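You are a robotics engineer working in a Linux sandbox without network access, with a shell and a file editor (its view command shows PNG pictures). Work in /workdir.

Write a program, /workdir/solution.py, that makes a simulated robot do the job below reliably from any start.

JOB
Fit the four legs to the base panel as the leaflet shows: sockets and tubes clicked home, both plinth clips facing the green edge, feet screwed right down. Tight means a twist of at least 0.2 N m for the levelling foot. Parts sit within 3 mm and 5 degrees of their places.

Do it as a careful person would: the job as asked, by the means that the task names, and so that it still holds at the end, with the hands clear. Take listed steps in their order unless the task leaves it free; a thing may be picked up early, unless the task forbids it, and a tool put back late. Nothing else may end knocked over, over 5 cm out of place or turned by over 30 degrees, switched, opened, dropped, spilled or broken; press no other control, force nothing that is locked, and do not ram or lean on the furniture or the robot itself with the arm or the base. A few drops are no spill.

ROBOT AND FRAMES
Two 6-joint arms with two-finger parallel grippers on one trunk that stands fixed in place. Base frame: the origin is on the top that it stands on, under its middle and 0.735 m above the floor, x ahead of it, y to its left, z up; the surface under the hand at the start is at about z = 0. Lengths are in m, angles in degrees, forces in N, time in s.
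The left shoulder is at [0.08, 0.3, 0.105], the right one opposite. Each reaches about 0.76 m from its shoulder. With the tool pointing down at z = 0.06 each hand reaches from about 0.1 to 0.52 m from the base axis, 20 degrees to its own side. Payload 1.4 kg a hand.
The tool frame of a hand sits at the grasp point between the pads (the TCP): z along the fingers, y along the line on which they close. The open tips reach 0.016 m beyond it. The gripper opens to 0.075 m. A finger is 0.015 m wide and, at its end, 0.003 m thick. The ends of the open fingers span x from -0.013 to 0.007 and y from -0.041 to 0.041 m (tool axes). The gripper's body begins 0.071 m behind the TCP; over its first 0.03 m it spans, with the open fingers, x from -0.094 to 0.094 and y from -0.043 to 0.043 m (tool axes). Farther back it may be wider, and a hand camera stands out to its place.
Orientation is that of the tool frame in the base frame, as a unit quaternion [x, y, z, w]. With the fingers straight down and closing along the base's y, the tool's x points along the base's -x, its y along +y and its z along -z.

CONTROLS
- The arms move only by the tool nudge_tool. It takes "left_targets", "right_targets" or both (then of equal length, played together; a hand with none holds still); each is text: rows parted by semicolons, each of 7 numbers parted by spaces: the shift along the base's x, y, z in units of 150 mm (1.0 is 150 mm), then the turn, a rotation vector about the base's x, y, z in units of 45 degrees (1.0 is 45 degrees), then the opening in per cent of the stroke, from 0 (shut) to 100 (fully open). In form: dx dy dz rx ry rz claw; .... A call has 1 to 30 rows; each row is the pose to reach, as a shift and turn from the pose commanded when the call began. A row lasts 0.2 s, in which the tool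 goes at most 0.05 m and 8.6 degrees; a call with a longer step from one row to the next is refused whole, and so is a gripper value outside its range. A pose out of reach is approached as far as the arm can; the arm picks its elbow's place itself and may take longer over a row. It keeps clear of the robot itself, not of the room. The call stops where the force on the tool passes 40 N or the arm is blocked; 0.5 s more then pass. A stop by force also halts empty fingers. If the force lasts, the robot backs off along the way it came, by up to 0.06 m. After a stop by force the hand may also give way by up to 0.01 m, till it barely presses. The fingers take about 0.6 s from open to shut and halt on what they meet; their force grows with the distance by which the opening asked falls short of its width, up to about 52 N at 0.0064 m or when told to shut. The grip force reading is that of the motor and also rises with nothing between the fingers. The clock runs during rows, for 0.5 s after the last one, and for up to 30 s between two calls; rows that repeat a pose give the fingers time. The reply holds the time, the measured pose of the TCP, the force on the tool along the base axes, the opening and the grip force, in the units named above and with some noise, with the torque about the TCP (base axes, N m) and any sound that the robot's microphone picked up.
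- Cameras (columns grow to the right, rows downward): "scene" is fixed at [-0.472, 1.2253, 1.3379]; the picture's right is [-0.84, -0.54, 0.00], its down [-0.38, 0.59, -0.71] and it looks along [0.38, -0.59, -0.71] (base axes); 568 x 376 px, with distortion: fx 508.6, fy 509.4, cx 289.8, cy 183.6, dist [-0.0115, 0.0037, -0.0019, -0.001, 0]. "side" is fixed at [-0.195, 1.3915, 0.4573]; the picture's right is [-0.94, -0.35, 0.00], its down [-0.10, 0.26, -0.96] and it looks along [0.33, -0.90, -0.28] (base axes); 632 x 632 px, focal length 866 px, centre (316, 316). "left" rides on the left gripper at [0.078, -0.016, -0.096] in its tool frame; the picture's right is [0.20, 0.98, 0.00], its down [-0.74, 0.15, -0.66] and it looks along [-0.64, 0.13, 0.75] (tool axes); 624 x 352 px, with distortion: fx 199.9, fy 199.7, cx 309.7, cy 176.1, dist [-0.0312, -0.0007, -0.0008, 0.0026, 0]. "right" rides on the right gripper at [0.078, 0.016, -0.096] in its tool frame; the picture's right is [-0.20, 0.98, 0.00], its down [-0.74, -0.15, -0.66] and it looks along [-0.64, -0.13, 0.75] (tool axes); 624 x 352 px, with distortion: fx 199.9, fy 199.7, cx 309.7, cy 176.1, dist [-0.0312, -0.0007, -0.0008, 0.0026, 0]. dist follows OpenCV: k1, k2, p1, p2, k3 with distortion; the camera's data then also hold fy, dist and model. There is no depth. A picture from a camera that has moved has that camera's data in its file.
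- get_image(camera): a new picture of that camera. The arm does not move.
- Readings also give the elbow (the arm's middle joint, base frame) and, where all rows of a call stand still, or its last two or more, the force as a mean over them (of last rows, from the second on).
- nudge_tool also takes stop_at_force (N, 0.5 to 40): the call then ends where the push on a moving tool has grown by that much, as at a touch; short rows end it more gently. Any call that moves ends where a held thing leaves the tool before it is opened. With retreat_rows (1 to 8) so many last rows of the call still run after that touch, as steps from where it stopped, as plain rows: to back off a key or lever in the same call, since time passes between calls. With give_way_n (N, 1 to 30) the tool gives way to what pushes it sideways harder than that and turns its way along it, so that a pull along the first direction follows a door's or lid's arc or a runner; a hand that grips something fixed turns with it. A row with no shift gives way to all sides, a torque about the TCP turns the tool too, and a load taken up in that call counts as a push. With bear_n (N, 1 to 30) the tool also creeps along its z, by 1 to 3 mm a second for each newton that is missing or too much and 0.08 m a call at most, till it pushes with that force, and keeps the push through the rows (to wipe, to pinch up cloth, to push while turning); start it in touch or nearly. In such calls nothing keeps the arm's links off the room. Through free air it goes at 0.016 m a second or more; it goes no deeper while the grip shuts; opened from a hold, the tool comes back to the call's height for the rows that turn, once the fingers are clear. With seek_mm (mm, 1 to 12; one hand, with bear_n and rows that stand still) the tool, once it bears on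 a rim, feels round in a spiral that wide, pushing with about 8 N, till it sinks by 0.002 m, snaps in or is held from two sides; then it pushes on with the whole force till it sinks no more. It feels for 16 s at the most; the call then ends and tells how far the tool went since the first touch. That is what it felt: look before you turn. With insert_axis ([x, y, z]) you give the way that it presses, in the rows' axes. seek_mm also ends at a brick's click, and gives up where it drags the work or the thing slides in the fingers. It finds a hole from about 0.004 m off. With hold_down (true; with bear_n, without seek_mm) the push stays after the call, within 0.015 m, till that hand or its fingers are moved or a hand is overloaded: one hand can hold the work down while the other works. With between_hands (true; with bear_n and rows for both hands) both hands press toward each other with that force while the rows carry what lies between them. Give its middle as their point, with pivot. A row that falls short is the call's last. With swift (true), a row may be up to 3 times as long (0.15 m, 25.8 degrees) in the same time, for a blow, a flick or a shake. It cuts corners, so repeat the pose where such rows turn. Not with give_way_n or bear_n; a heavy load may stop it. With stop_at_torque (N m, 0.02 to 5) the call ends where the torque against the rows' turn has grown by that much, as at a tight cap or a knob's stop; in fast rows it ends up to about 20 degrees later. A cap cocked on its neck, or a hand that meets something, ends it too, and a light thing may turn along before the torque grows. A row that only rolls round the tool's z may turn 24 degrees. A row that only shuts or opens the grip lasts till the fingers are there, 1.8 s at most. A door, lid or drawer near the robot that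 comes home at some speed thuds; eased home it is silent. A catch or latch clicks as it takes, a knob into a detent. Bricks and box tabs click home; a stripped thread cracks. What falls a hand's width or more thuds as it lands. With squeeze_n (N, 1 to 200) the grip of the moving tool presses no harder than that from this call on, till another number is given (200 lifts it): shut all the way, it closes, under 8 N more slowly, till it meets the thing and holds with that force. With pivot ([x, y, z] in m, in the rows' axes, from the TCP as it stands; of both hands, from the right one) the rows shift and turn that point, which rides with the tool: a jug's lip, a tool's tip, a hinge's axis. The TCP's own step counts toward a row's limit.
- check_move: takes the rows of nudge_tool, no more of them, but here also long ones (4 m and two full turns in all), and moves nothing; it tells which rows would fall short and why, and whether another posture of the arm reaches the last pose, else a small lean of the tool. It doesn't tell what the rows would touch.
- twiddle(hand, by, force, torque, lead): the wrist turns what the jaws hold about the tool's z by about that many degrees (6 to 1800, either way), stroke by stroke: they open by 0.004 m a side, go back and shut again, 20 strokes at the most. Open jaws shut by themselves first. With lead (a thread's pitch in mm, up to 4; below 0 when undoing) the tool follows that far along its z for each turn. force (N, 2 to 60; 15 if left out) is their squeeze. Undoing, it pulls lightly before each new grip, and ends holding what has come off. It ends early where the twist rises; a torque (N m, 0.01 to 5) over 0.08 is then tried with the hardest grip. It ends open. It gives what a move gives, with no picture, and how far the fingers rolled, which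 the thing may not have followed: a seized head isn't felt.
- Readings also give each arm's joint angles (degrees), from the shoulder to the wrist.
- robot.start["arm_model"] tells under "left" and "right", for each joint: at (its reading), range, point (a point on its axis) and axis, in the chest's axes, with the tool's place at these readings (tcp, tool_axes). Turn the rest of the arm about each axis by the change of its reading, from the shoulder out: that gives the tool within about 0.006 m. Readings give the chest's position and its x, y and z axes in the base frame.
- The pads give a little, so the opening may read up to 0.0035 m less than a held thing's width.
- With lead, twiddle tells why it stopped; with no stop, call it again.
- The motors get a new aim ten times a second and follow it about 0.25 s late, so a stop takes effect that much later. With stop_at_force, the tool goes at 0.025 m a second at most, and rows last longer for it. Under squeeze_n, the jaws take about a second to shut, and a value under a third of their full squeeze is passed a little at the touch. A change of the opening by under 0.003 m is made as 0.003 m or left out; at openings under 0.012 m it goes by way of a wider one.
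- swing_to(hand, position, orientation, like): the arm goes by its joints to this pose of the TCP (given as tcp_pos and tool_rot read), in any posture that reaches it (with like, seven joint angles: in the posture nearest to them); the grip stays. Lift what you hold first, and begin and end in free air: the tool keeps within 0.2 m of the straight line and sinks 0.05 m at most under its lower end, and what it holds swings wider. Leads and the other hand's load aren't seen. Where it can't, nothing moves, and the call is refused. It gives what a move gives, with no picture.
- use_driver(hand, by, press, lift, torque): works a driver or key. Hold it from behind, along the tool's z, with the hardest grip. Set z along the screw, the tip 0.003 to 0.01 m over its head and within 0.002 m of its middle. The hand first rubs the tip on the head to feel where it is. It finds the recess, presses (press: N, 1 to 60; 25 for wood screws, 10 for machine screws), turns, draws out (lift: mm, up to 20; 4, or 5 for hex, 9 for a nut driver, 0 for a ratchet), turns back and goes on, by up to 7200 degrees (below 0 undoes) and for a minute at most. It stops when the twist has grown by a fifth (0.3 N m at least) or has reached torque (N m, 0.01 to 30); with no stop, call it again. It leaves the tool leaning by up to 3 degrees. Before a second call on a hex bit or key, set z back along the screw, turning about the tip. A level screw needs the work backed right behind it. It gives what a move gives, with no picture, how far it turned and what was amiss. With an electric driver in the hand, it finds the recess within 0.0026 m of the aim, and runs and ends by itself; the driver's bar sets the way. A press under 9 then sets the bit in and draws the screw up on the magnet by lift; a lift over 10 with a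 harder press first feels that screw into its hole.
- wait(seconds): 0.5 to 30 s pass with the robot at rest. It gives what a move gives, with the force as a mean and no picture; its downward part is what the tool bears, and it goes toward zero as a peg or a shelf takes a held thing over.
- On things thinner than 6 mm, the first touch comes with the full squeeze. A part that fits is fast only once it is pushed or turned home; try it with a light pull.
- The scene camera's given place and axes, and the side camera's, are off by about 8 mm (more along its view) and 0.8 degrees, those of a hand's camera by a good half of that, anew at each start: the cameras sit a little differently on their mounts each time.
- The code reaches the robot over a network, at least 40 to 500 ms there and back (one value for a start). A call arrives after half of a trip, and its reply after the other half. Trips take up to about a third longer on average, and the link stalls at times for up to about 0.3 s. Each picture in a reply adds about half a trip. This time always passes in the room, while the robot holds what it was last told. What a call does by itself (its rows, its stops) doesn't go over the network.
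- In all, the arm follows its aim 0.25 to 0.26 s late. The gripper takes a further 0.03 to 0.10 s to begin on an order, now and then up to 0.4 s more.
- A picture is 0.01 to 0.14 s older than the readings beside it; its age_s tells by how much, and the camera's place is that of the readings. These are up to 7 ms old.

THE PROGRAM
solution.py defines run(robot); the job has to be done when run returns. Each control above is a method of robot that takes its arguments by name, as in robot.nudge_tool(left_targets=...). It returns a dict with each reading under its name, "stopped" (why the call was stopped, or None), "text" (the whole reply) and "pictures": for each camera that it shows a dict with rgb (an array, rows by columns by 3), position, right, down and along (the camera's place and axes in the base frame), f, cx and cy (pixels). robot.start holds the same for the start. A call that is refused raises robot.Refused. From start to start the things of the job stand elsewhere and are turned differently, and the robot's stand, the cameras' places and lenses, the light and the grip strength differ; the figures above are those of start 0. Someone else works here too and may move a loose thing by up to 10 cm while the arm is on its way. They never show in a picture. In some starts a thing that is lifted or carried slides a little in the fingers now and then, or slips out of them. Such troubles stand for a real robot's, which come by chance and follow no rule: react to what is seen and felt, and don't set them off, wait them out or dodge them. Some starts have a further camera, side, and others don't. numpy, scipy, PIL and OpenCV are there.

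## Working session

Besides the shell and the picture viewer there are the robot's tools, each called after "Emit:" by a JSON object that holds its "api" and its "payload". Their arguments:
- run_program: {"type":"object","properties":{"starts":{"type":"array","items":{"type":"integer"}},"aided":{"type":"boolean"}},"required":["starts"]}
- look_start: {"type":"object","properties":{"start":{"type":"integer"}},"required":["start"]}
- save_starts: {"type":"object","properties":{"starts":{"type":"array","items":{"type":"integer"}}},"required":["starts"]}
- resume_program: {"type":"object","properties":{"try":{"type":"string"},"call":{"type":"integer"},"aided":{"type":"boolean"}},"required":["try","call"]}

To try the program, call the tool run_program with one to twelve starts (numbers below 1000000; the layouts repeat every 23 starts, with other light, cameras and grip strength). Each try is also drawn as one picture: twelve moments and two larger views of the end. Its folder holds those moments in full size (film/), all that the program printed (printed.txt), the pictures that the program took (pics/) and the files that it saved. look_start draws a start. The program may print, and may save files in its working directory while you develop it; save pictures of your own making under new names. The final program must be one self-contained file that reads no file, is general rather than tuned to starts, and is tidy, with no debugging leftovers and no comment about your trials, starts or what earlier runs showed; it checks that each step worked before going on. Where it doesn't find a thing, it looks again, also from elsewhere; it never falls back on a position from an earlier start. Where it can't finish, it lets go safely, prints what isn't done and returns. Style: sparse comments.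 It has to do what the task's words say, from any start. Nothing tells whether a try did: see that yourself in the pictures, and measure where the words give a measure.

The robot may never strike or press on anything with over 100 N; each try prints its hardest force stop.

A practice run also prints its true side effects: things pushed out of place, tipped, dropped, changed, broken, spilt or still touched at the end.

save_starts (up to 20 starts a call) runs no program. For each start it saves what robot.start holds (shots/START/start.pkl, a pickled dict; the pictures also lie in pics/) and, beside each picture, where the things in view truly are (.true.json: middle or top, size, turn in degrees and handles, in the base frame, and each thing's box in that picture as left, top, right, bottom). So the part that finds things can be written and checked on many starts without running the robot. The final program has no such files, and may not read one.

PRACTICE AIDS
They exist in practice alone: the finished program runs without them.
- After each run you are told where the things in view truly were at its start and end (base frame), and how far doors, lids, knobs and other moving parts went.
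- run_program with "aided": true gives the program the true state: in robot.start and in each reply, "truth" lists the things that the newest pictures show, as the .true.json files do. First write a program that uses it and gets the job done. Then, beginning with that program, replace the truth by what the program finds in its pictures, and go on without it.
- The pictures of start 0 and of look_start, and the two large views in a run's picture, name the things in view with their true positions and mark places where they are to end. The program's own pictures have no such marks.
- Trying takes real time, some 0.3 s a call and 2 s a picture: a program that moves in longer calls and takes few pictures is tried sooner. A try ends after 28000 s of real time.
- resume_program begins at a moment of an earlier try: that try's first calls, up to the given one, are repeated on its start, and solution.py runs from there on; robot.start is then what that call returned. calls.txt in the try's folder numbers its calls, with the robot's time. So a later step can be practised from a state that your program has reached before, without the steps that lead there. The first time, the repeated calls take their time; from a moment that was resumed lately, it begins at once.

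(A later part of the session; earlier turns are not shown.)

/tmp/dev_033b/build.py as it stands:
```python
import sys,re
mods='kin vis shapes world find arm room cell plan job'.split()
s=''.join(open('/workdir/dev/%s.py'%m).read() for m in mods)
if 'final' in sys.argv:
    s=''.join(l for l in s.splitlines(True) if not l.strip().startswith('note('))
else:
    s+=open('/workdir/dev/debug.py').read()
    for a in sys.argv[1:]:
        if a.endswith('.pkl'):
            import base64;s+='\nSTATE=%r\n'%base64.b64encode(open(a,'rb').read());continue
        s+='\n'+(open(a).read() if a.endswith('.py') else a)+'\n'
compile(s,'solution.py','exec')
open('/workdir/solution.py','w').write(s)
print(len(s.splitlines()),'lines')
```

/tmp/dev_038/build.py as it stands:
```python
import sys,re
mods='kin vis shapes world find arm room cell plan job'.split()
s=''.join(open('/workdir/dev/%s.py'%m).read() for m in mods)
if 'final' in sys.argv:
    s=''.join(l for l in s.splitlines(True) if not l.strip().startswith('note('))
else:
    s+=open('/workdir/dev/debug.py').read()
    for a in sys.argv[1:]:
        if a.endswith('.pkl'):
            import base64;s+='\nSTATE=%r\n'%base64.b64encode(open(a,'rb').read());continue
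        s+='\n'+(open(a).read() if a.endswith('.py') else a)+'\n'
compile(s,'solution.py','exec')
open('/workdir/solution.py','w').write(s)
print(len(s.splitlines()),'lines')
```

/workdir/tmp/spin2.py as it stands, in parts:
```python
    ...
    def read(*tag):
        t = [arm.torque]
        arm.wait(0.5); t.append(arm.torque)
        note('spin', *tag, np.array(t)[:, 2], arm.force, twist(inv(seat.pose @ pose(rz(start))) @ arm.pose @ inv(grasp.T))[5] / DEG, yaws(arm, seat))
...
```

```bash
cd /workdir; sed -n 7,30p runs/039_start137/notes.txt | cut -c1-220; echo ...; sed -n 75,98p runs/039_start137/notes.txt | cut -c1-220
```

```text
567 #312 push 31 [2.7 -0.9 -4.3 -1.1 0.5] [-0.3 1.0 15.3] 0.0326
570 #313 eased [0.7 -1.4 -0.6 -0.1 0.5] [-1.2 -0.6 -0.4] 0.0326
576 #318 fits v077 p75/1.00/1.2 s39/1.00/1.1 s28/1.00/1.4 f57/0.91/0.6 t24/1.00/1.4 f43/0.91/0.9 t27/0.89/1.8
576 #318 left True [-0.141 -0.006 -0.042 0.633 -0.0] -30.15
576 #318 truth [0.459 -0.023 0.076]
576 #318 checkpoint 
576 #318 choose [[6.3 6.8 22.5] [5.4 6.4 18.6] [4.6 5.7 20.6]]
576 #318 reach left tube [0.271 0.397 0.017] tilt 70
576 #318 travel right [-95.0 -15.0 100.0 80.0 -0.0 -0.0] 2
595 #321 travel left [0.5 6.8 114.9 72.2 -17.9 58.9] 1
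603 #325 fits v078 p64/1.00/2.8 f30/0.90/0.5 c56/0.86/2.4 t143/0.92/1.2
606 #326   align [1.0 1.0 2.1 -0.1 0.1 -0.1] [0.46 0.846 0.465 -0.646 -0.571 0.572]
607 #327   align [0.057 -0.687 -0.152 -0.024 0.166 0.053] [0.287 0.886 0.302 -0.403 -0.243 0.371]
608 #329 fits v079 p26/1.00/1.7! f16/1.00/1.8 c63/0.89/2.6 t197/0.91/2.0
608 #329   align [0.298 -0.659 -0.258 -0.035 0.202 0.033] [0.286 0.798 0.302 -0.415 -0.238 0.373]
612 #331 gripped 0.0329 [0.0 1.6 0.3 0.1 -0.7 -0.0]
616 #334 fits v080 p50/1.00/1.0 f33/0.88/0.2 s26/0.96/1.0 c91/0.89/2.3 t103/0.93/1.0
616 #334 in hand 0.0329 [0.5 0.1 -0.4 0.0 1.1 0.2] True
616 #334 deliver 3 3.324
616 #334 travel left [-2.8 9.5 115.2 8.6 59.7 41.3] 3
619 #335 said ['stopped in row 6 (left hand): the held thing left the tool; the commanded pose is now the measured one']
619 #335 TROUBLE the left arm stopped in row 6 (left hand): the held thing left the tool; the commanded pose is now the measured one
624 #339 travel left [-10.7 -4.9 105.2 57.8 -30.0 93.4] 1
629 #343 fits v081 p52/1.00/1.8
...
708 #388 push 27 [1.8 -2.5 -4.7 -0.5 1.3] [0.5 0.3 18.4] 0.0326
711 #389 eased [0.266 -0.392 -0.76 -0.048 0.366] [0.26 0.01 -0.46] 0.0326
718 #394 fits v095 p144/1.00/1.3 s32/1.00/0.8 s60/0.95/0.7 s37/1.00/0.2 s51/1.00/0.6 t40/1.00/0.6
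718 #394 left True [-0.053 0.074 0.029 -0.008 -0.213] -90.02
718 #394 truth [0.46 0.148 0.076]
718 #394 checkpoint 
718 #394 choose [[18.7 3.4] [20.7 2.6]]
718 #394 reach right tube [0.189 -0.244 0.017] tilt -90
718 #394 travel left [95.0 -15.0 100.0 80.0 0.0 0.0] 1
730 #395 travel right [25.6 -13.6 128.4 72.6 -7.1 -43.2] 1
738 #399 fits v096 p13/1.00/1.0! f63/0.92/2.6 f41/0.98/1.9 c131/0.63/2.7 t141/0.90/1.7
741 #400   align [-0.9 0.1 2.0 0.1 -0.1 -0.0] [0.422 0.25 0.738 -0.706 0.02 0.727]
742 #401   align [0.873 0.209 0.271 0.043 -0.104 -0.028] [0.28 0.712 0.333 -0.469 0.02 0.422]
743 #403 fits v097 f66/0.82/2.6 f20/1.00/1.6 c122/0.52/3.3! t188/0.90/1.6
743 #403   align [-0.136 -0.13 -0.019 0.08 -0.072 0.003] [0.287 0.705 0.325 -0.465 0.013 0.424]
747 #405 gripped 0.0326 [-1.2 -0.2 -0.1 -0.1 0.0 -0.1]
751 #409 fits v098 f69/0.90/1.6 f31/0.97/1.4 c131/0.60/2.6! t108/0.79/2.1
751 #409 in hand 0.0326 [-0.1 -0.2 -1.0 -1.0 0.8 0.1] True
751 #409 deliver 0 1000
751 #409 put down 15.14 [0.31 -0.35 0.017] [-0.707 0.707 0.0]
751 #409 travel right [-13.8 6.3 115.1 59.1 2.4 28.3] 3
756 #410 said ['stopped in row 13 (right hand): the held thing left the tool; the commanded pose is now the measured one']
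756 #410 TROUBLE the right arm stopped in row 13 (right hand): the held thing left the tool; the commanded pose is now the measured one
761 #414 travel right [-29.9 -9.0 110.9 58.1 -33.7 53.5] 1
```

```bash
cd /workdir/dev; python3 build.py final; python3 lint.py; cp ../solution.py final_040.txt; cat arm.py
```

```text
2090 lines
unused run
unused arg edges eye
unused arg edges step
unused arg edges step
default never overridden outline pixels
default never overridden best_views most
default never overridden pushes way
default never overridden pushes count
default never overridden __init__ inner
default never overridden __init__ outer
default never overridden __init__ wing
default never overridden __init__ top
default never overridden __init__ turn
default never overridden __init__ back
default never overridden __init__ ahead
default never overridden __init__ aside
default never overridden __init__ gape
default never overridden __init__ cost
default never overridden find least
default never overridden line step
158 0


# Moving an arm

STIFFNESS = np.array([80, 80, 80, 10, 10, 10.0])
STROKE, MOST_MOVES = 0.075, 12
SAFE_OVERREACH, MOST_OVERREACH, PEAK_OVERREACH, PEAK_LAG = 0.085, 0.115, 0.17, np.repeat([10.6, 28], 3) * DEG
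SUBSETS = [[j for j in range(6) if n >> j & 1] for n in range(1, 64)]
MAST = Shape([(0.03, -0.1, 0.7), (0.052, -0.1, 0.075)])
SHOULDER = Shape([(0.04, -0.11, 0.0)], [([-0.041, -0.105, -0.11], [0.041, 0.105, -0.045])])


def link_balls(at):
    """Balls along the upper arm, the forearm, the wrist and its motor."""
    b, s, e, w, c = (at[..., i:i + 1, :] for i in range(5))
    t = np.linspace(0.25, 1, 4)[:, None]
    return np.concatenate([s + t * (e - s), e + t * (w - e), c, c - 0.058 * unit(np.cross(np.cross(EZ, s - b), c - w))], -2)


def elbow_room(hand, Q):
    """How far each row of joints is from where the robot would stop the arm: at its own body, or with the wrist over the shoulder."""
    T, at, _ = chain(hand, Q)
    balls = np.vstack([hand_balls(hand, STROKE)[:-7:3], hand_balls(hand, STROKE)[-7:-2]])
    P, radius = apply(T, balls[:, :3]), balls[:, 3]
    s, upper = at[:, 1:2], at[:, 2:3] - at[:, 1:2]
    t = np.clip(((P - s) * upper).sum(2) / UPPER ** 2, 0, 1)
    least = (np.linalg.norm(P - s - t[..., None] * upper, axis=2) - 0.048 + 0.03 * t - radius).min(1)
    P, radius = np.concatenate([P, link_balls(at)[:, 4:]], 1), np.r_[radius, [0.04] * 6]
    for shape, origin in ((MAST, 0), *((SHOULDER, arm_base(side)) for side in SIGN)):
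        least = np.minimum(least, (shape.distance(P - origin) - radius).min(1))
    outward = ((at[:, 4] - at[:, 0]) * unit(at[:, 1] - at[:, 0])).sum(1)
    return np.minimum(least, outward - 0.02)


class Halted(Exception):
    """A step did not work out."""


class Arm(Linkage):
    def __init__(self, robot, hand, belief):
        super().__init__(hand, belief)
        self.robot, self.opening, self.heard = robot, STROKE, ''
        self.held, self.grasp, self.held_width, self.tries, self.shot = None, None, 0.0, 0, None
        self.q = read_joints(hand, robot.start[hand + '_joint angles'])
        self.aim, self.in_step, self.low, self.other = self.q, False, False, None
        self.take(robot.start)

    def take(self, reply):
        q = read_joints(self.hand, reply[self.hand + '_joint angles'])
        T = fk(self.hand, q)
        J = point_jacobian(self.hand, q, T[:3, 3])[:3]
        q = q + J.T @ np.linalg.solve(J @ J.T + 0.25 ** 2 * np.eye(3), reply[self.hand + '_tcp_pos'] - T[:3, 3])
        step = q - self.q
        self.drift = np.abs(step).max()
        self.moved(q, np.where(np.abs(step) > 2 * DEG, np.tanh((self.aim - q) / (0.1 * DEG)),
                               np.clip(self.lean + (np.abs(step) > 0.1 * DEG) * step / (0.15 * DEG), -1, 1)))
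        self.torque = np.array(reply[self.hand + '_torque'], float)
        self.width = reply[self.hand + '_finger_gap']
        self.heard += reply['text']
        self.reply = reply

    def order(self, control, **arguments):
        try:
            return getattr(self.robot, control)(**arguments)
        except self.robot.Refused as why:
            raise Halted('the %s arm was refused: %s' % (self.hand, why))

    def lost_hold(self):
        """Whether the held part is gone; near other things the fingers may have closed on one of those instead."""
        return self.held and self.width < max(0.4 * self.held_width, self.low * (self.grasp.width - 0.007))

    def wait(self, seconds=0.5):
        self.take(self.robot.wait(seconds=seconds))

    def swing(self, q):
        """Go by an absolute order, which also tells exactly what the arm is aiming at."""
        T = fk(self.hand, q)
        reply = self.order('swing_to', hand=self.hand, position=T[:3, 3].tolist(), orientation=Rot.from_matrix(T[:3, :3]).as_quat().tolist())
        self.aim, self.in_step = q, True
        self.take(reply)
        if reply['stopped']:
            self.lose_step()

    def lose_step(self):
        """A stop makes both arms aim at where they stand."""
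        for arm in (self, self.other):
            arm.aim, arm.in_step = arm.q, False

    def resync(self):
        if not self.in_step and not self.low:
            self.swing(np.clip(self.q, LOW + DEG, HIGH - DEG))

    def play(self, aims, opening=None, **options):
        """One row for each of these joint aims."""
        opening = self.opening if opening is None else opening
        for i in range(0, len(aims), 30):
            before, said = self.aim, self.reply['text']
            T0, T = fk(self.hand, before), fk(self.hand, np.array(aims[i:i + 30]))
            rows = np.c_[(T[:, :3, 3] - T0[:3, 3]) / 0.15, Rot.from_matrix(T[:, :3, :3] @ T0[:3, :3].T).as_rotvec(degrees=True) / 45,
                         np.full(len(T), np.clip(opening / STROKE * 100, 0, 100))]
            reply = self.order('nudge_tool', **{self.hand + '_targets': '; '.join(' '.join('%.5f' % v for v in r) for r in rows)}, **options)
            self.aim, self.opening = aims[i + len(T) - 1], opening
            self.take(reply)
            short = re.search(r'out of reach.*?row (\d+)', reply['text'])
            if reply['stopped']:
                self.lose_step()
                raise Halted('the %s arm %s' % (self.hand, reply['stopped']))
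            if short:
                self.aim, self.in_step = [before, *aims[i:]][int(short[1]) - 1], False
                raise Halted('the %s arm fell short' % self.hand)
            if self.lost_hold():
                raise Halted('the %s slipped out' % self.held.kind)
            if 'leant on' in reply['text'] and 'leant on' not in said:
                raise Halted('the %s arm touched something' % self.hand)

    def rows(self, aims, speed=1.0):
        """Rows along straight joint paths through the aims."""
        rows, q = [], self.aim
        if not np.isfinite(aims).all():
            raise Halted('the %s arm cannot reach there' % self.hand)
        for goal in aims:
            T = fk(self.hand, np.linspace(q, goal, 41))
            turn = Rot.from_matrix(T[1:, :3, :3] @ np.swapaxes(T[:-1, :3, :3], 1, 2)).magnitude()
            most = max(np.linalg.norm(np.diff(T[:, :3, 3], axis=0), axis=1).max() / 0.048, turn.max() / (8.4 * DEG))
            rows += list(np.linspace(q, goal, 1 + max(1, int(np.ceil(40 * most / speed))))[1:])
            q = goal
        return rows

    def friction(self, q):
        """How far each joint comes to rest behind its aim."""
        weight = np.abs(weight_torque(*chain(self.hand, q)))
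        return (np.array([0.27, 0.25, 0.3, 0.6, 0.6, 0.6]) + np.array([0, 0.11, 0.12, 0.45, 0, 0]) * weight) * DEG

    def slack(self, share):
        """The present aim, eased so that no joint is about to slip."""
        band = share * self.friction(self.q)
        return self.q + np.clip(self.aim - self.q, -band, band)

    def ease(self):
        """Stop pressing on anything."""
        aim = self.slack(1.0)
        if np.abs(aim - self.aim).max() > 0.5 * DEG:
            self.play(self.rows([aim], 0.6) + [aim])

    def lead(self, path):
        """Aims that make the joints pass along the path in spite of friction."""
        steps = np.diff([self.q, *path], axis=0)
        return [np.clip(q + self.friction(q) * np.tanh(d / (0.4 * DEG)), LOW - DEG, HIGH + DEG) for q, d in zip(path, steps)]

    def follow(self, path, speed=1.0):
        rows = self.rows(self.lead(path), speed)
        self.play(rows + rows[-1:])

    def grip(self, opening, **options):
        self.play([self.aim] * 2, opening, **options)

    def line(self, start, end, step=0.015):
        """Joint path along the straight line between two true tool poses."""
        d = twist(inv(start) @ end)
        n = int(np.ceil(max(np.linalg.norm(d[:3]) / step, np.linalg.norm(d[3:]) / (8 * DEG), 1)))
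        return self.readings_for(np.array([start @ nudge(d * k / n) for k in range(1, n + 1)]))

    def jacobian_at(self, point):
        return point_jacobian(self.hand, self.angles(), apply(inv(self.stand()), point))

    def slide(self, goal, speed=0.4):
        self.follow(self.line(self.pose, goal), speed)

    def lift(self, goal):
        """Slide up to the goal or, where that is out of reach, rise as high with the shoulder alone."""
        path, T = self.line(self.pose, goal), self.pose
        if margin(path).min() < 0:
            path = [self.q + (goal[2, 3] - T[2, 3]) / self.jacobian_at(T[:3, 3])[2, 1] * np.eye(6)[1]]
        self.follow(path, 0.4)

    def align(self, frame, goal, tolerance, hover=None, tries=MOST_MOVES):
        """Bring a frame of the hand to the goal, moving the few joints that do it best; gives the number of moves.

        With hover it stays that much higher, at the place from which the shoulder alone lowers it onto the goal."""
        W = adjoint(pose(goal[:3, :3].T)) / tolerance[:, None]
        for moves in range(tries):
            T = self.pose @ frame
            e, J = np.r_[goal[:3, 3] - T[:3, 3], twist(goal @ inv(T))[3:]], self.jacobian_at(T[:3, 3])
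            if hover:
                slide = J[:, 1] / J[2, 1] - np.eye(6)[2]
                e, J = e - slide * e[2] + hover * np.eye(6)[2], J - np.outer(slide, J[2])
            e, J = W @ e, W @ J
            note('  align', e, (self.aim - self.q) / DEG)
            if (np.abs(e) < [1, 1, 1, 1.5, 1.5, 1.2]).all():
                return moves
            options = []
            for joints in SUBSETS:
                A = J[:, joints]
                d = np.linalg.solve(A.T @ A + np.eye(len(joints)) / (4 * DEG) ** 2, A.T @ e)
                options.append((((e - A @ d) ** 2).sum() + ((A * 0.17 * DEG) ** 2).sum() + ((d / (4 * DEG)) ** 2).sum(), joints, d))
            _, joints, d = min(options, key=lambda o: o[0])
            lag, band = self.aim - self.q, self.friction(self.q)
            aim = self.slack(0.4)
            aim[joints] = self.q[joints] + d + np.sign(d) * np.clip(np.sign(d) * lag[joints], band[joints], 2.2 * band[joints])
            if margin(aim) < -DEG:
                break
            self.play(self.rows([aim]) + [aim])
        return tries

    def sink(self, point, depth):
        """Lower the point with the shoulder alone."""
        aim = self.slack(0.25)
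        self.play([aim])
        aim = aim.copy()
        aim[1] = self.q[1] - depth / self.jacobian_at(point)[2, 1] + self.friction(self.q)[1]
        self.play(self.rows([aim], 0.1) + [aim] * 2)

    def pushing(self, q, point, force):
        """The aim at which the joints, standing at q, press with this force at the point."""
        _, at, axes = chain(self.hand, q + self.sag(q))
        return q + np.cross(axes, apply(inv(self.stand()), point)[..., None, :] - at) @ force / STIFFNESS

    def can_press(self, Q, point, force):
        return self.allowed(self.pushing(Q, point, -force * EZ), Q, MOST_OVERREACH - 0.002)

    def bear(self, q, point, force, speed=0.2):
        """Press down toward the joints q, but no harder than the robot allows; gives the force that was asked.

        It allows more within a call than at its end, so a hard press is eased again in the same call."""
        aims = np.linspace(self.q, self.pushing(q, point, -force * EZ), 41)
        strong = (np.abs(aims - self.q) < PEAK_LAG).all(1)
        peak, rest = (np.flatnonzero(strong & self.allowed(aims, self.q, most)).max(initial=0) for most in (PEAK_OVERREACH, SAFE_OVERREACH))
        self.play(self.rows(aims[[peak] * 3 + [peak, peak, rest] * int(rest < peak)], speed))
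        return force * peak / 40

    def allowed(self, aims, q, most):
        """Which aims the robot accepts while the joints are held at q."""
        near = np.linalg.norm(fk(self.hand, aims)[:, :3, 3] - fk(self.hand, q)[..., :3, 3], axis=1) < most
        return near & (elbow_room(self.hand, aims) > 0.002) & (margin(aims) > -1.5 * DEG)

    def look(self):
        for _ in range(3):
            self.wait()
            if self.drift < 0.17 * DEG:
                break
        shot = Shot(self.robot.get_image(camera=self.hand)['pictures'][self.hand])
        shot.arm, shot.joints = self, (self.q, self.lean)
        unsure = np.sqrt(np.diag(self.belief.P)[self.slot][self.MOUNT][:3].max())
        for P in (finger_points(self.width, -1), finger_points(self.width, 1), rail_points(self.width) - [0, 0, 0.008]):
            shot.hide(apply(inv(self.mount), P), int(2 + 2500 * unsure))
        self.shot = shot
        return shot
```

```bash
cd /workdir/dev; cat job.py
```

```text
# The job

HALF = {'socket': 0.022, 'tube': 0.0535, 'clip': 0.009, 'foot': 0.021}
HOLES = {'socket': (2, 3, 0, 1), 'tube': (2, 3, 0, 1), 'clip': (0, 1), 'foot': (0, 1, 2, 3)}
CORNERS = 'front right', 'front left', 'back right', 'back left'
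PITCH, BOTTOMED, TIGHT, PRESS = 0.003, 0.17, 0.29, 28
SHOULDER_HEIGHT = 0.046
NEAR_TRIES = (0, 0), (0, 0), (1, 0), (-1, 0), (0, 1), (0, -1)
FAR_TRIES = (0, 0), (2, 0), (-2, 0), (1, 1), (-1, -1), (1, -1), (-1, 1)


class Seat:
    """Where one part of one leg belongs; the part first meets the leg when it is higher by entry."""
    LEVEL = {'socket': 0.010, 'tube': 0.058, 'clip': 0.041, 'foot': 0.104}
    ENTRY = {'socket': 0.012, 'tube': 0.0275, 'clip': 0.0795, 'foot': 0.0285}

    def __init__(self, panel, kind, hole):
        self.panel, self.kind, self.hole, self.below, self.part = panel, kind, hole, [], None
        self.done, self.unsure, self.screwed, self.presses = False, False, False, 0
        self.T = pose(rz(np.pi), Panel.holes[hole] + self.LEVEL[kind] * EZ)
        self.entry = self.ENTRY[kind]
        self.release = {'clip': 0.006, 'foot': 0.011}.get(kind, 0.0)
        self.push = {'socket': 0.8, 'tube': 0.2}.get(kind, 0.0)

    def __str__(self):
        return 'the %s %s' % (CORNERS[self.hole], self.kind)

    @property
    def pose(self):
        return self.panel.T @ self.T

    def miss(self, part):
        """The part's lower end sideways, its height above its place, and its lean."""
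        T = inv(self.pose) @ part.pose
        return np.r_[apply(T, -HALF[self.kind] * EZ)[:2], T[2, 3], T[:2, 2]]

    def entered(self, part):
        miss = self.miss(part)
        return np.linalg.norm(miss[:2]) < 0.004 and miss[2] < self.entry - 0.0045

    def guesses(self, anywhere):
        """The poses that the part can have on its leg, in the frame of its place."""
        if self.kind == 'clip':
            return np.vstack([pose(rz(np.arange(0, 360, 1.5) * DEG), z * EZ) for z in (0, SHOULDER_HEIGHT, 0.032)[:1 + 2 * anywhere]])
        return shift(np.arange(0, self.entry, 0.0005)[:, None] * EZ)

    def turned(self):
        T = inv(self.pose) @ self.part.pose
        return np.arctan2(T[1, 0], T[0, 0])


class Wrench:
    """A hand at a foot, with the turns that it can give it in one stroke."""

    def __init__(self, arm, seat, hold, start, length):
        self.arm, self.seat, self.hold, self.start, self.length = arm, seat, hold, start, length

    def tool(self, angles, sunk=0.0):
        height = np.maximum(self.seat.miss(self.seat.part)[2] - sunk, 0) + 0 * angles
        return raised(self.seat.pose @ pose(rz(self.start - angles)), height[..., None]) @ self.hold

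    def turn(self, angle, down, aside=0.0):
        """Turn the gripped foot clockwise, bearing on it with these forces; gives the twist at the end."""
        arm, point = self.arm, self.seat.part.pose[:3, 3]
        angles = np.linspace(0, angle, 2 + int(angle / (8 * DEG)))[1:]
        path = arm.readings_for(self.tool(angles, PITCH * angles / (2 * np.pi)))
        plain = np.array(arm.lead(path))
        force = aside * unit((point - arm_base(arm.hand)) * [1, 1, 0]) - down * EZ
        push = arm.pushing(path, point, force) - path
        share = next((k for k in np.linspace(1, 0.05, 20) if arm.allowed(plain + k * push, path, MOST_OVERREACH).all()), 0)
        arm.play(arm.rows(plain + share * push, 0.9))
        resistance = arm.torque[2]
        note('stroke', angle / DEG, down * share, aside, twist(inv(self.tool(angle)) @ arm.pose) * MM, arm.force, arm.torque, arm.width)
        if down > 4:
            arm.play(arm.rows([path[-1]], 0.6))
        return resistance


class Job(Cell):
    def __init__(self, robot):
        super().__init__(robot)
        self.seats, self.seat, self.snags, self.attempt, self.rests, self.trouble = [], None, [], None, None, None

    def snag_cost(self, part, arm, grasp):
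        """Ways that went wrong before are the less welcome."""
        return sum(3.0 * (a is arm) + 5.0 * (a is arm and g is grasp) for p, a, g in self.snags if np.linalg.norm(p - part.pose[:3, 3]) < 0.02)

    def choose(self, seats):
        """The part, arm and grasp for the first seat, such that all of these seats are served best, and the cost of that grasp."""
        kind = seats[0].kind
        loose = [p for p in self.parts if p.kind == kind and p.parent is None]
        ways = [(arm, grasp) for arm in self.arms for grasp in GRASPS[kind]]
        picks = np.array([[pick_costs(self, arm, part, grasp).min() + self.snag_cost(part, arm, grasp) for arm, grasp in ways] for part in loose])
        places = np.array([[seat_costs(self, arm, loose[0], grasp, seat).min() for arm, grasp in ways] for seat in seats])
        one_armed = (places.reshape(len(seats), 1, 2, -1).min(3) + picks.reshape(len(loose), 2, -1).min(2)).min(2)
        costs = np.minimum((places[:, None] + picks).min(2), np.minimum(one_armed + REGRASP, 4 * REGRASP))
        costs[0] += NEVER * (picks.min(1) >= NEVER)
        j = linear_sum_assignment(costs)[1][0]
        note('choose', costs)
        part, total, self.rests = loose[j], picks[j] + places[0], None
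        if total.min() > REGRASP:
            *self.rests, to_go = detours(self, part, ways, places[0])
            total = picks[j] + to_go
        return part, *ways[total.argmin()], picks[j, total.argmin()] if total.min() < NEVER else NEVER

    def confirm(self, arm, part):
        """See that a loose part is still where it was."""
        part.loosen(part.unrest())
        if not self.observe(arm, [part])[part].sound:
            self.drop(part)
            raise Halted('the %s has moved' % part.kind)

    def shove(self, part, most):
        """Push a part that is hard to grip a little way over the table; tells whether there was a way to that costs no more than most."""
        options = [o for o in pushes(self, part, self.rng) if o[0] < most]
        if options:
            _, arm, start, end = min(options, key=lambda o: o[0])
            note('shove', _, arm.hand, start[:3, 3], end[:3, 3])
            before = part.pose[:3, 3]
            self.park(arm.other)
            self.travel(arm, arm.readings_for(backed(start, 0.055)), 0.0)
            self.confirm(arm, part)
            offset = shift(part.pose[:3, 3] - before)
            self.drop(part)
            arm.low = True
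            arm.slide(offset @ start)
            if arm.align(np.eye(4), offset @ start, np.r_[[0.0025] * 3, [4 * DEG] * 3], tries=7) == 7:
                raise Halted('the fingers do not get behind the %s' % part.kind)
            arm.slide(offset @ end, 0.15)
            self.withdraw(arm)
        return bool(options)

    def reach(self, arm, part, grasp, turn):
        """Bring the open fingers round the part."""
        def tool():
            return part.pose @ turn @ grasp.T

        note('reach', arm.hand, part.kind, part.pose[:3, 3], 'tilt', grasp.tilt)
        self.attempt = part.pose[:3, 3], arm, grasp
        self.park(arm.other)
        self.travel(arm, arm.readings_for(backed(tool(), 0.055)), grasp.opening)
        tolerance = np.r_[0.0015, 0.002, 0.0012, [3 * DEG] * 3]
        if part.parent is None:
            self.confirm(arm, part)
        else:
            self.observe(arm, [part])
        arm.low = True
        arm.slide(backed(tool(), 0.003))
        arm.align(np.eye(4), tool(), tolerance)
        if not self.observe(arm, [part])[part].sound and part.parent is None:
            self.rematch(arm.shot, part, 1.5 * part.unrest(), 0.7)
        if arm.align(np.eye(4), tool(), 1.3 * tolerance) == MOST_MOVES and part.parent is None:
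            raise Halted('the fingers do not get round the %s' % part.kind)

    def clasp(self, arm, part, grasp, turn):
        arm.grip(0.0, squeeze_n=200)
        arm.wait()
        note('gripped', arm.width, twist(inv(part.pose @ turn @ grasp.T) @ arm.pose) * MM)
        if abs(arm.width + 0.001 - grasp.width) > 0.005:
            if part.parent is None:
                self.drop(part)
            raise Halted('the fingers missed the %s' % part.kind)
        part.T = part.T @ turn
        part.attach(arm)
        arm.held, arm.grasp, arm.held_width = part, grasp, arm.width
        part.loosen(np.r_[0.0007, 0.006, 0.0007, 5 * DEG, DEG, 5 * DEG])
        axis = part.T[:3, 2]
        part.bind(np.array([np.r_[EY, 0, 0, 0], np.r_[0, 0, 0, np.cross(axis, EY)]]),
                  np.array([inv(grasp.T)[1, 3] - part.T[1, 3], -axis[1]]), [0.0002, 0.4 * DEG])

    def fetch(self, seats):
        kind = seats[0].kind
        if self.missing(kind):
            self.search(kind)
        if not any(p.kind == kind and p.parent is None for p in self.parts):
            raise Halted('no %s was found' % kind)
        part, arm, grasp, cost = self.choose(seats)
        if cost > 40 and self.shove(part, cost - REGRASP):
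            return
        if cost >= NEVER:
            raise Halted('no %s can be reached' % kind)
        turn = TURNS[pick_costs(self, arm, part, grasp).argmin()]
        self.reach(arm, part, grasp, turn)
        self.clasp(arm, part, grasp, turn)
        arm.lift(raised(arm.pose, 0.03))
        arm.low, arm.tries = False, 0
        self.check_hold(arm)

    def check_hold(self, arm):
        """See how the part sits in the fingers; it may have slid."""
        part = arm.held
        part.loosen(np.r_[0.0003, 0, 0.0003, 0, (0.1 if part.kind == 'tube' else 0.3) * DEG, 0])
        fit = self.observe(arm, [part])[part]
        if arm.lost_hold():
            raise Halted('the %s slipped out' % part.kind)
        if not fit.sound:
            fit = self.rematch(arm.shot, part, np.r_[0.004, 0, 0.004, 0, 10 * DEG, 0], max(0.72, fit.quality + 0.15))
        note('in hand', arm.width, twist(part.T @ arm.grasp.T) * MM, fit.sound)

    def withdraw(self, arm, upward=False):
        arm.lift(raised(arm.pose, 0.09) if upward else backed(arm.pose, 0.055))
        arm.low = False

    def let_go(self, arm, parent):
        part, arm.held = arm.held, None
        part.attach(parent)
        part.loosen(spread(0.001, 0.001, 1, 1))
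        arm.ease()
        arm.grip(arm.grasp.opening)
        self.withdraw(arm, parent and part.kind == 'clip')

    def put_down(self, arm):
        """Lay the held part where it can be taken up again in a better way."""
        part = arm.held
        poses, rest = self.rests or (resting_places(self, part), 0)
        costs = stances(self, arm, part.kind, poses, inv(part.T), arm.grasp.opening, [part]) + np.reshape(rest, (-1, 1))
        if costs.min(initial=NEVER) >= NEVER:
            self.rests = None
            raise Halted('there is no room to put the %s down' % part.kind)
        i, k = np.unravel_index(costs.argmin(), costs.shape)
        note('put down', costs.min(), poses[i][:3, 3], poses[i][:3, 2])
        goal = poses[i] @ TURNS[k]
        self.travel(arm, arm.readings_for(raised(goal, 0.03) @ inv(part.T)))
        self.check_hold(arm)
        arm.low = True
        arm.slide(raised(goal, 0.008) @ inv(part.T))
        arm.align(part.T, goal, np.r_[0.005, 0.005, 0.003, 2 * DEG, 2 * DEG, 6 * DEG], hover=0.006)
        arm.sink(part.pose[:3, 3], part.pose[2, 3] - goal[2, 3] + 0.001)
        self.let_go(arm, None)
        part.T = pose(goal[:3, :3], np.r_[part.T[:2, 3], goal[2, 3]])
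        self.belief.reset(part.slot, part.unrest())
        self.observe(arm, [part])

    def engage(self, arm, seat, turn, height, slack):
        """Line the held part up over what it meets at this height above its place, and lower it a little way in."""
        part, tip = arm.held, shift(-HALF[seat.kind] * EZ)
        tolerance = np.r_[slack, slack, 0.003, 1.5 * DEG, 1.5 * DEG, (2 if part.kind == 'clip' else 6) * DEG]
        for offset in FAR_TRIES if arm.tries > 1 else NEAR_TRIES:
            goal = seat.pose @ turn @ shift(0.0017 * np.r_[offset, 0])
            arm.slide(raised(goal, height + 0.009) @ inv(part.T), 0.3)
            for _ in range(3):
                self.check_hold(arm)
                if arm.align(part.T @ tip, raised(goal, height) @ tip, tolerance, hover=0.006) == 0:
                    break
            note('hover', seat.miss(part) * MM[:5])
            arm.sink(part.pose[:3, 3], seat.miss(part)[2] - height + 0.003)
            note('sunk', seat.miss(part) * MM[:5], arm.force)
            if np.linalg.norm((inv(goal) @ part.pose @ tip)[:2, 3]) < 0.001 + 2 * slack:
                arm.bear(arm.readings_for(raised(goal, height - 0.012) @ inv(part.T)), part.pose[:3, 3], 6 * (part.kind == 'socket'))
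                note('tried', seat.miss(part) * MM[:5], arm.force)
                if seat.miss(part)[2] < height - 0.0045:
                    return
        raise Halted('the %s does not go in' % part.kind)

    def press_home(self, arm, seat, turn):
        """Push harder and harder till the part snaps in."""
        part = arm.held
        q = arm.readings_for(seat.pose @ turn @ inv(part.T))
        from_side = abs(arm.grasp.tilt) > 50 and not seat.presses
        seat.presses += 1
        for force in (3, 12, 17, 22, 27) + (31, 35) * (not from_side):
            given = arm.bear(q, seat.pose[:3, 3], force)
            note('push', given, seat.miss(part) * MM[:5], arm.force, arm.width)
            if 'snap' in arm.heard or given < force:
                break
        arm.bear(q, seat.pose[:3, 3], 0, 0.3)
        note('eased', seat.miss(part) * MM[:5], arm.force, arm.width)

    def thread_clip(self, arm, seat):
        """Lead the clip over the tube's shoulder and down to the socket."""
        part = arm.held
        if seat.miss(part)[2] > SHOULDER_HEIGHT:
            self.engage(arm, seat, np.eye(4), SHOULDER_HEIGHT, 0.0007)
        for height in (0.02, 0.005):
            arm.slide(raised(seat.pose, height) @ inv(part.T), 0.15)
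            self.check_hold(arm)
            note('clip', seat.miss(part) * MM[:5], seat.turned() / DEG, arm.force)
        arm.align(part.T, raised(seat.pose, 0.003), np.r_[0.0015, 0.0015, 0.003, 2 * DEG, 2 * DEG, 1.5 * DEG], tries=4)

    def settle(self, arm, seat, turn, length=0.0):
        """Bring the held part, which is on its leg, as far as this grip can, and let go of it."""
        part = arm.held
        if part.kind == 'clip':
            self.thread_clip(arm, seat)
        elif part.kind == 'foot':
            arm.bear(arm.readings_for(raised(seat.pose @ turn, seat.release) @ inv(part.T)), part.pose[:3, 3], 1)
            self.check_hold(arm)
            if length:
                Wrench(arm, seat, inv(part.T), twist(turn)[5], length).turn(length, 2)
        else:
            self.press_home(arm, seat, turn)
        self.leave(arm, seat)

    def deliver(self, arm, seat):
        part = arm.held
        costs = seat_costs(self, arm, part, arm.grasp, seat, inv(part.T))
        note('deliver', seat.hole, costs.min())
        arm.tries += 1
        if arm.tries > 2 or costs.min() > (3 * REGRASP if self.rests is None else self.rests[1].min()):
            return self.put_down(arm)
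        start, length = sweep(costs) if part.kind == 'foot' and costs.min() < 20 else (costs.argmin() * 10 * DEG, 0)
        turn = pose(rz(start))
        self.travel(arm, arm.readings_for(raised(seat.pose @ turn, seat.entry + 0.025) @ inv(part.T)))
        self.check_hold(arm)
        arm.low = True
        self.engage(arm, seat, turn, seat.entry, 0.001 if part.kind == 'clip' else 0.0006)
        seat.part, part.below = part, seat.below
        self.settle(arm, seat, turn, length)

    def leave(self, arm, seat):
        self.panel.loosen(spread(0.0004, 0, 0, 0.1))
        self.let_go(arm, self.panel)
        self.review(seat, arm)

    def locate(self, seat, anywhere=True):
        """Look from up to three sides for where the part is on its leg; tells whether it was plainly seen."""
        part, guesses, scores = seat.part, seat.guesses(anywhere), 0
        others, part.T = [p for p in self.parts if p is not part], seat.T
        jolts = self.rng.standard_normal((200, 6)) if part.kind == 'clip' else np.zeros((1, 6))
        for arm in self.inspect(part, 3):
            self.observe(arm, without=part)
            scores = scores + np.array([evidence(arm.shot, inv(arm.camera), part.shape, seat.pose @ guess, others, jolts) for guess in guesses])
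            best = guesses[scores.argmax()]
            part.T = seat.T @ best
            resting = part.kind == 'clip' and seat.miss(part)[2] < 0.001
            self.belief.reset(part.slot, spread(0.0008, 0.0004, 0.5, 2) if resting else spread(0.0025, 0.003, 3, 2))
            if part.kind == 'clip':
                rivals = np.linalg.norm((guesses - best) @ [0.033, 0, 0, 1], axis=1) > 0.011
                seen = scores.max() > max(scores[rivals].max() + 12, 20)
                if seen:
                    self.match(arm.shot, [part])
            else:
                seen = self.match(arm.shot, [part], 0.75)[part].sound
            note('plate', seat.hole, seen, scores.max(), np.median(scores), seat.turned() / DEG, seat.miss(part) * MM[:5])
            note('truth', None, part)
            if seen:
                return True
        return False

    def review(self, seat, arm=None):
        """See where the part on the leg has got to, first with the hand that has just left it."""
        part = seat.part
        home, height = seat.screwed or any('snap' in a.heard for a in self.arms), max(seat.miss(part)[2], 0)
        if home or part.kind == 'clip' and height < 0.012:
            height = 0.0
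        part.T = raised(seat.T @ pose(rz(seat.turned())), height)
        self.belief.reset(part.slot, spread(0.0004, 0.0003, 0.5, 1) if home else spread(0.0008, 0.002, 1.2, 1.5))
        seen = arm and self.observe(arm, [part])[part].sound or home or self.locate(seat)
        note('left', seen, seat.miss(part) * MM[:5], seat.turned() / DEG)
        note('truth', arm, part)
        seat.unsure = False
        if not seen:
            seat.part = None
            self.drop(part)
        elif part.kind == 'clip':
            seat.done = seat.miss(part)[2] < 0.002
        elif part.kind != 'foot':
            seat.done = home or seat.miss(part)[2] < 0.001 and seat.presses > 3

    def take_up(self, seat):
        """Take a part that stands on its leg in the best grasp for the rest of the work."""
        part = seat.part
        if part.kind != 'clip':
            part.T = raised(seat.T, seat.miss(part)[2])
        options = [(pick_costs(self, arm, part, grasp, push=2.0 * (seat.push > 0))[0] + self.snag_cost(part, arm, grasp), arm, grasp)
                   for arm in self.arms for grasp in GRASPS[part.kind] if not grasp.by_wall]
        costs, arm, grasp = min(options, key=lambda o: o[0].min())
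        if costs.min() >= NEVER:
            raise Halted('%s cannot be reached' % seat)
        turn = TURNS[costs.argmin()]
        self.reach(arm, part, grasp, turn)
        self.clasp(arm, part, grasp, turn)
        self.snags.append(self.attempt)
        self.settle(arm, seat, turn)

    def wrench_for(self, seat, firm=False):
        """Bring a hand to the foot in the way that gives the longest strokes or, if firm, the hardest pressure."""
        part, options = seat.part, []
        for arm in self.arms:
            for grasp in (g for g in GRASPS['foot'] if -30 <= g.tilt <= 50):
                costs = stances(self, arm, 'foot', [seat.pose], grasp.T, grasp.opening, [part, *seat.below], seat.miss(part)[2], 0.0)[0]
                Q = np.nan_to_num(arm.readings_for(seat.pose @ TURNS @ grasp.T))
                for force in range(PRESS, 10, -2) if firm else (0,):
                    start, length = sweep(costs + NEVER * ~arm.can_press(Q, seat.pose[:3, 3], force), 7 if firm else 17)
                    if length > 25 * DEG:
                        options.append((length / DEG + 15 * force - 0.25 * abs(grasp.tilt) - 3 * self.snag_cost(part, arm, grasp), arm, grasp, start, length))
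        if not options:
            raise Halted('there is no room to turn %s' % seat)
        _, arm, grasp, start, length = max(options, key=lambda o: o[0])
        note('screw', arm.hand, grasp.tilt, start / DEG, length / DEG, firm)
        part.T = pose(seat.T[:3, :3], part.T[:3, 3])
        self.reach(arm, part, grasp, pose(rz(start)))
        return Wrench(arm, seat, grasp.T, start, length)

    def wind(self, wrench, angle, down=2, aside=0):
        """One stroke on the foot; gives the twist that it met."""
        arm, seat, part = wrench.arm, wrench.seat, wrench.seat.part
        arm.grip(0.0, squeeze_n=200 if down > 4 else 30)
        if abs(arm.width - 0.0565) > 0.004:
            raise Halted('the fingers missed %s' % seat)
        resistance = wrench.turn(angle, down, aside)
        arm.grip(STROKE)
        part.T = raised(part.T, -np.clip(seat.miss(part)[2], 0, PITCH * angle / (2 * np.pi)))
        part.loosen(spread(0.0005, 0.001, 0.3, 0))
        for other in seat.below:
            other.loosen(spread(0.0002, 0, 0.2, 0))
        return resistance

    def rewind(self, wrench, angle):
        """Swing the open hand back for the next stroke, and see how low the foot is."""
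        arm, part = wrench.arm, wrench.seat.part
        arm.follow(arm.readings_for(wrench.tool(np.linspace(angle, 0, 2 + int(angle / (8 * DEG)))[1:])))
        self.observe(arm, [part])
        note('foot', wrench.seat.miss(part) * MM[:5])
        note('truth', arm, part)
        arm.align(np.eye(4), wrench.tool(0.0), np.r_[0.0025, 0.0025, 0.002, 2.5 * DEG, 2.5 * DEG, 3 * DEG], tries=4)

    def run_down(self, seat):
        """Turn the foot lightly till it is nearly down."""
        wrench, heights = self.wrench_for(seat), [seat.miss(seat.part)[2]]
        per_turn = int(np.ceil(2 * np.pi / wrench.length))
        while heights[-1] > 0.0012 and (len(heights) <= per_turn or heights[-1] < heights[-1 - per_turn] - PITCH / 3):
            self.wind(wrench, wrench.length)
            self.rewind(wrench, wrench.length)
            heights.append(seat.miss(seat.part)[2])
        self.withdraw(wrench.arm)

    def tighten(self, seat):
        """Turn the foot while pressing the leg on the panel, so that the leg only spins under more than the twist wanted."""
        wrench, twists = self.wrench_for(seat, True), [0.0]
        while True:
            spins = sum(t > BOTTOMED for t in twists)
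            twists.append(self.wind(wrench, wrench.length, PRESS, np.clip(3 * (spins - 1), 0, 6)))
            if spins and np.mean(twists[-2:]) > TIGHT:
                break
            if spins > 4 or len(twists) * wrench.length > 600 * DEG:
                raise Halted('%s turns but does not get tight' % seat)
            self.rewind(wrench, wrench.length)
        note('tight', seat.hole, np.array(twists))
        print('Tightened %s with %.2f N m.' % (seat, np.mean(twists[-2:])))
        self.withdraw(wrench.arm)

    def screw(self, seat):
        if seat.miss(seat.part)[2] > 0.002:
            self.run_down(seat)
        seat.screwed = seat.miss(seat.part)[2] < 0.002
        self.tighten(seat)
        if seat.miss(seat.part)[2] > 0.0035:
            raise Halted('%s jams before it is down' % seat)
        seat.done = True

    def spin(self, seat, angle):
        """Turn a whole leg by its tight foot."""
        wrench = self.wrench_for(seat)
        strokes = int(np.ceil(angle / wrench.length))
        for k in range(strokes):
            if k:
                self.rewind(wrench, angle / strokes)
            self.wind(wrench, angle / strokes)
        self.withdraw(wrench.arm)

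    def face_clip(self, seat):
        """Tightening spins the leg and its clip; spin them on, the tightening way, till the plate faces the green edge again."""
        foot = next(s for s in self.seats if s.kind == 'foot' and s.hole == seat.hole)
        for _ in range(8):
            seen = self.locate(seat, False)
            if abs(seat.turned()) > 2.5 * DEG:
                left = seat.turned() % (2 * np.pi)
                self.spin(foot, left + (DEG if left < 40 * DEG else -8 * DEG))
            elif seen:
                seat.done = True
                return
        raise Halted('%s does not face the green edge' % seat)

    def recover(self):
        """Get the hands into free air after a step that went wrong."""
        seat = self.seat
        for arm in self.arms:
            arm.wait()
            arm.resync()
            part = arm.held
            if arm.lost_hold() and np.linalg.norm(seat.miss(part)[:2]) < 0.015 or part and arm.low and seat.entered(part):
                seat.part, part.below = part, seat.below
            if part and part is seat.part:
                self.leave(arm, seat)
            elif arm.lost_hold():
                self.drop(part)
                arm.held = None
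            if arm.low:
                arm.low = False
                if arm.held:
                    arm.lift(raised(arm.pose, 0.03))
                else:
                    arm.ease()
                    arm.grip(max(arm.opening, min(arm.width + 0.016, STROKE)))
                    self.withdraw(arm)

    def persist(self, step, done, most):
        """Repeat a step till it is done, recovering from whatever goes wrong."""
        for _ in range(most):
            try:
                self.recover() if self.trouble else step()
                self.trouble = None
            except (Halted, np.linalg.LinAlgError) as why:
                note('TROUBLE', why)
                print('Setback:', why)
                self.snags += [self.attempt] if self.attempt else []
                self.trouble, self.attempt = why, None
                if self.seat:
                    self.seat.unsure = True
            if done() and not self.trouble:
                return
        raise Halted(self.trouble or 'gave up on %s' % self.seat)

    def advance(self):
        seat, holder = self.seat, next((arm for arm in self.arms if arm.held), None)
        if holder:
            self.deliver(holder, seat)
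        elif seat.part is None:
            self.fetch([s for s in self.seats if s.kind == seat.kind and not s.done])
        elif seat.unsure:
            self.review(seat)
        elif seat.kind == 'foot':
            self.screw(seat)
        else:
            self.take_up(seat)

    def check_clip(self, seat):
        self.seat, seat.done = seat, False
        self.persist(lambda: self.face_clip(seat), lambda: seat.done, 6)

    def work(self):
        if not self.seats:
            self.persist(self.survey, lambda: self.floor == 0, 6)
            self.seats = [Seat(self.panel, kind, hole) for kind, holes in HOLES.items() for hole in holes]
        clips = [s for s in self.seats if s.kind == 'clip']
        for seat in self.seats:
            if not seat.done:
                note('checkpoint', self)
                for arm in self.arms:
                    arm.heard = ''
                self.seat, seat.below = seat, [s.part for s in self.seats if s.hole == seat.hole and s.done]
                self.persist(self.advance, lambda: seat.done, 30)
                if seat.kind == 'foot' and seat.hole < len(clips):
                    self.check_clip(clips[seat.hole])
        note('checkpoint', self)
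        for seat in clips:
            self.check_clip(seat)

    def wind_up(self):
        """Leave the hands empty and clear."""
        def step():
            for arm in self.arms:
                if arm.held:
                    self.put_down(arm)
            for arm in self.arms:
                self.park(arm)

        self.rests = None
        self.persist(step, lambda: all(parked(arm) and not arm.held for arm in self.arms), 8)


def run(robot):
    job = Job(robot)
    for stage in (job.work, job.wind_up):
        try:
            stage()
        except Exception as why:
            note('crash', traceback.format_exc())
            job.trouble = why
            print('Stopped:', why)
    undone = [str(seat) for seat in job.seats if not seat.done] if job.seats else ['the whole job']
    print('Not done: ' + ', '.join(undone) if undone else 'All four legs are fitted.')
```

```bash
cd /workdir; md5sum solution.py dev/final_040.txt; grep -n "note(\|pickle\|open(\|truth\|traceback" solution.py | head; python3 -c "import ast;ast.parse(open('solution.py').read());print('ok')"
```

```text
1afc466a7aa4a6237ee7fd95ab957522  solution.py
1afc466a7aa4a6237ee7fd95ab957522  dev/final_040.txt
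ok
```

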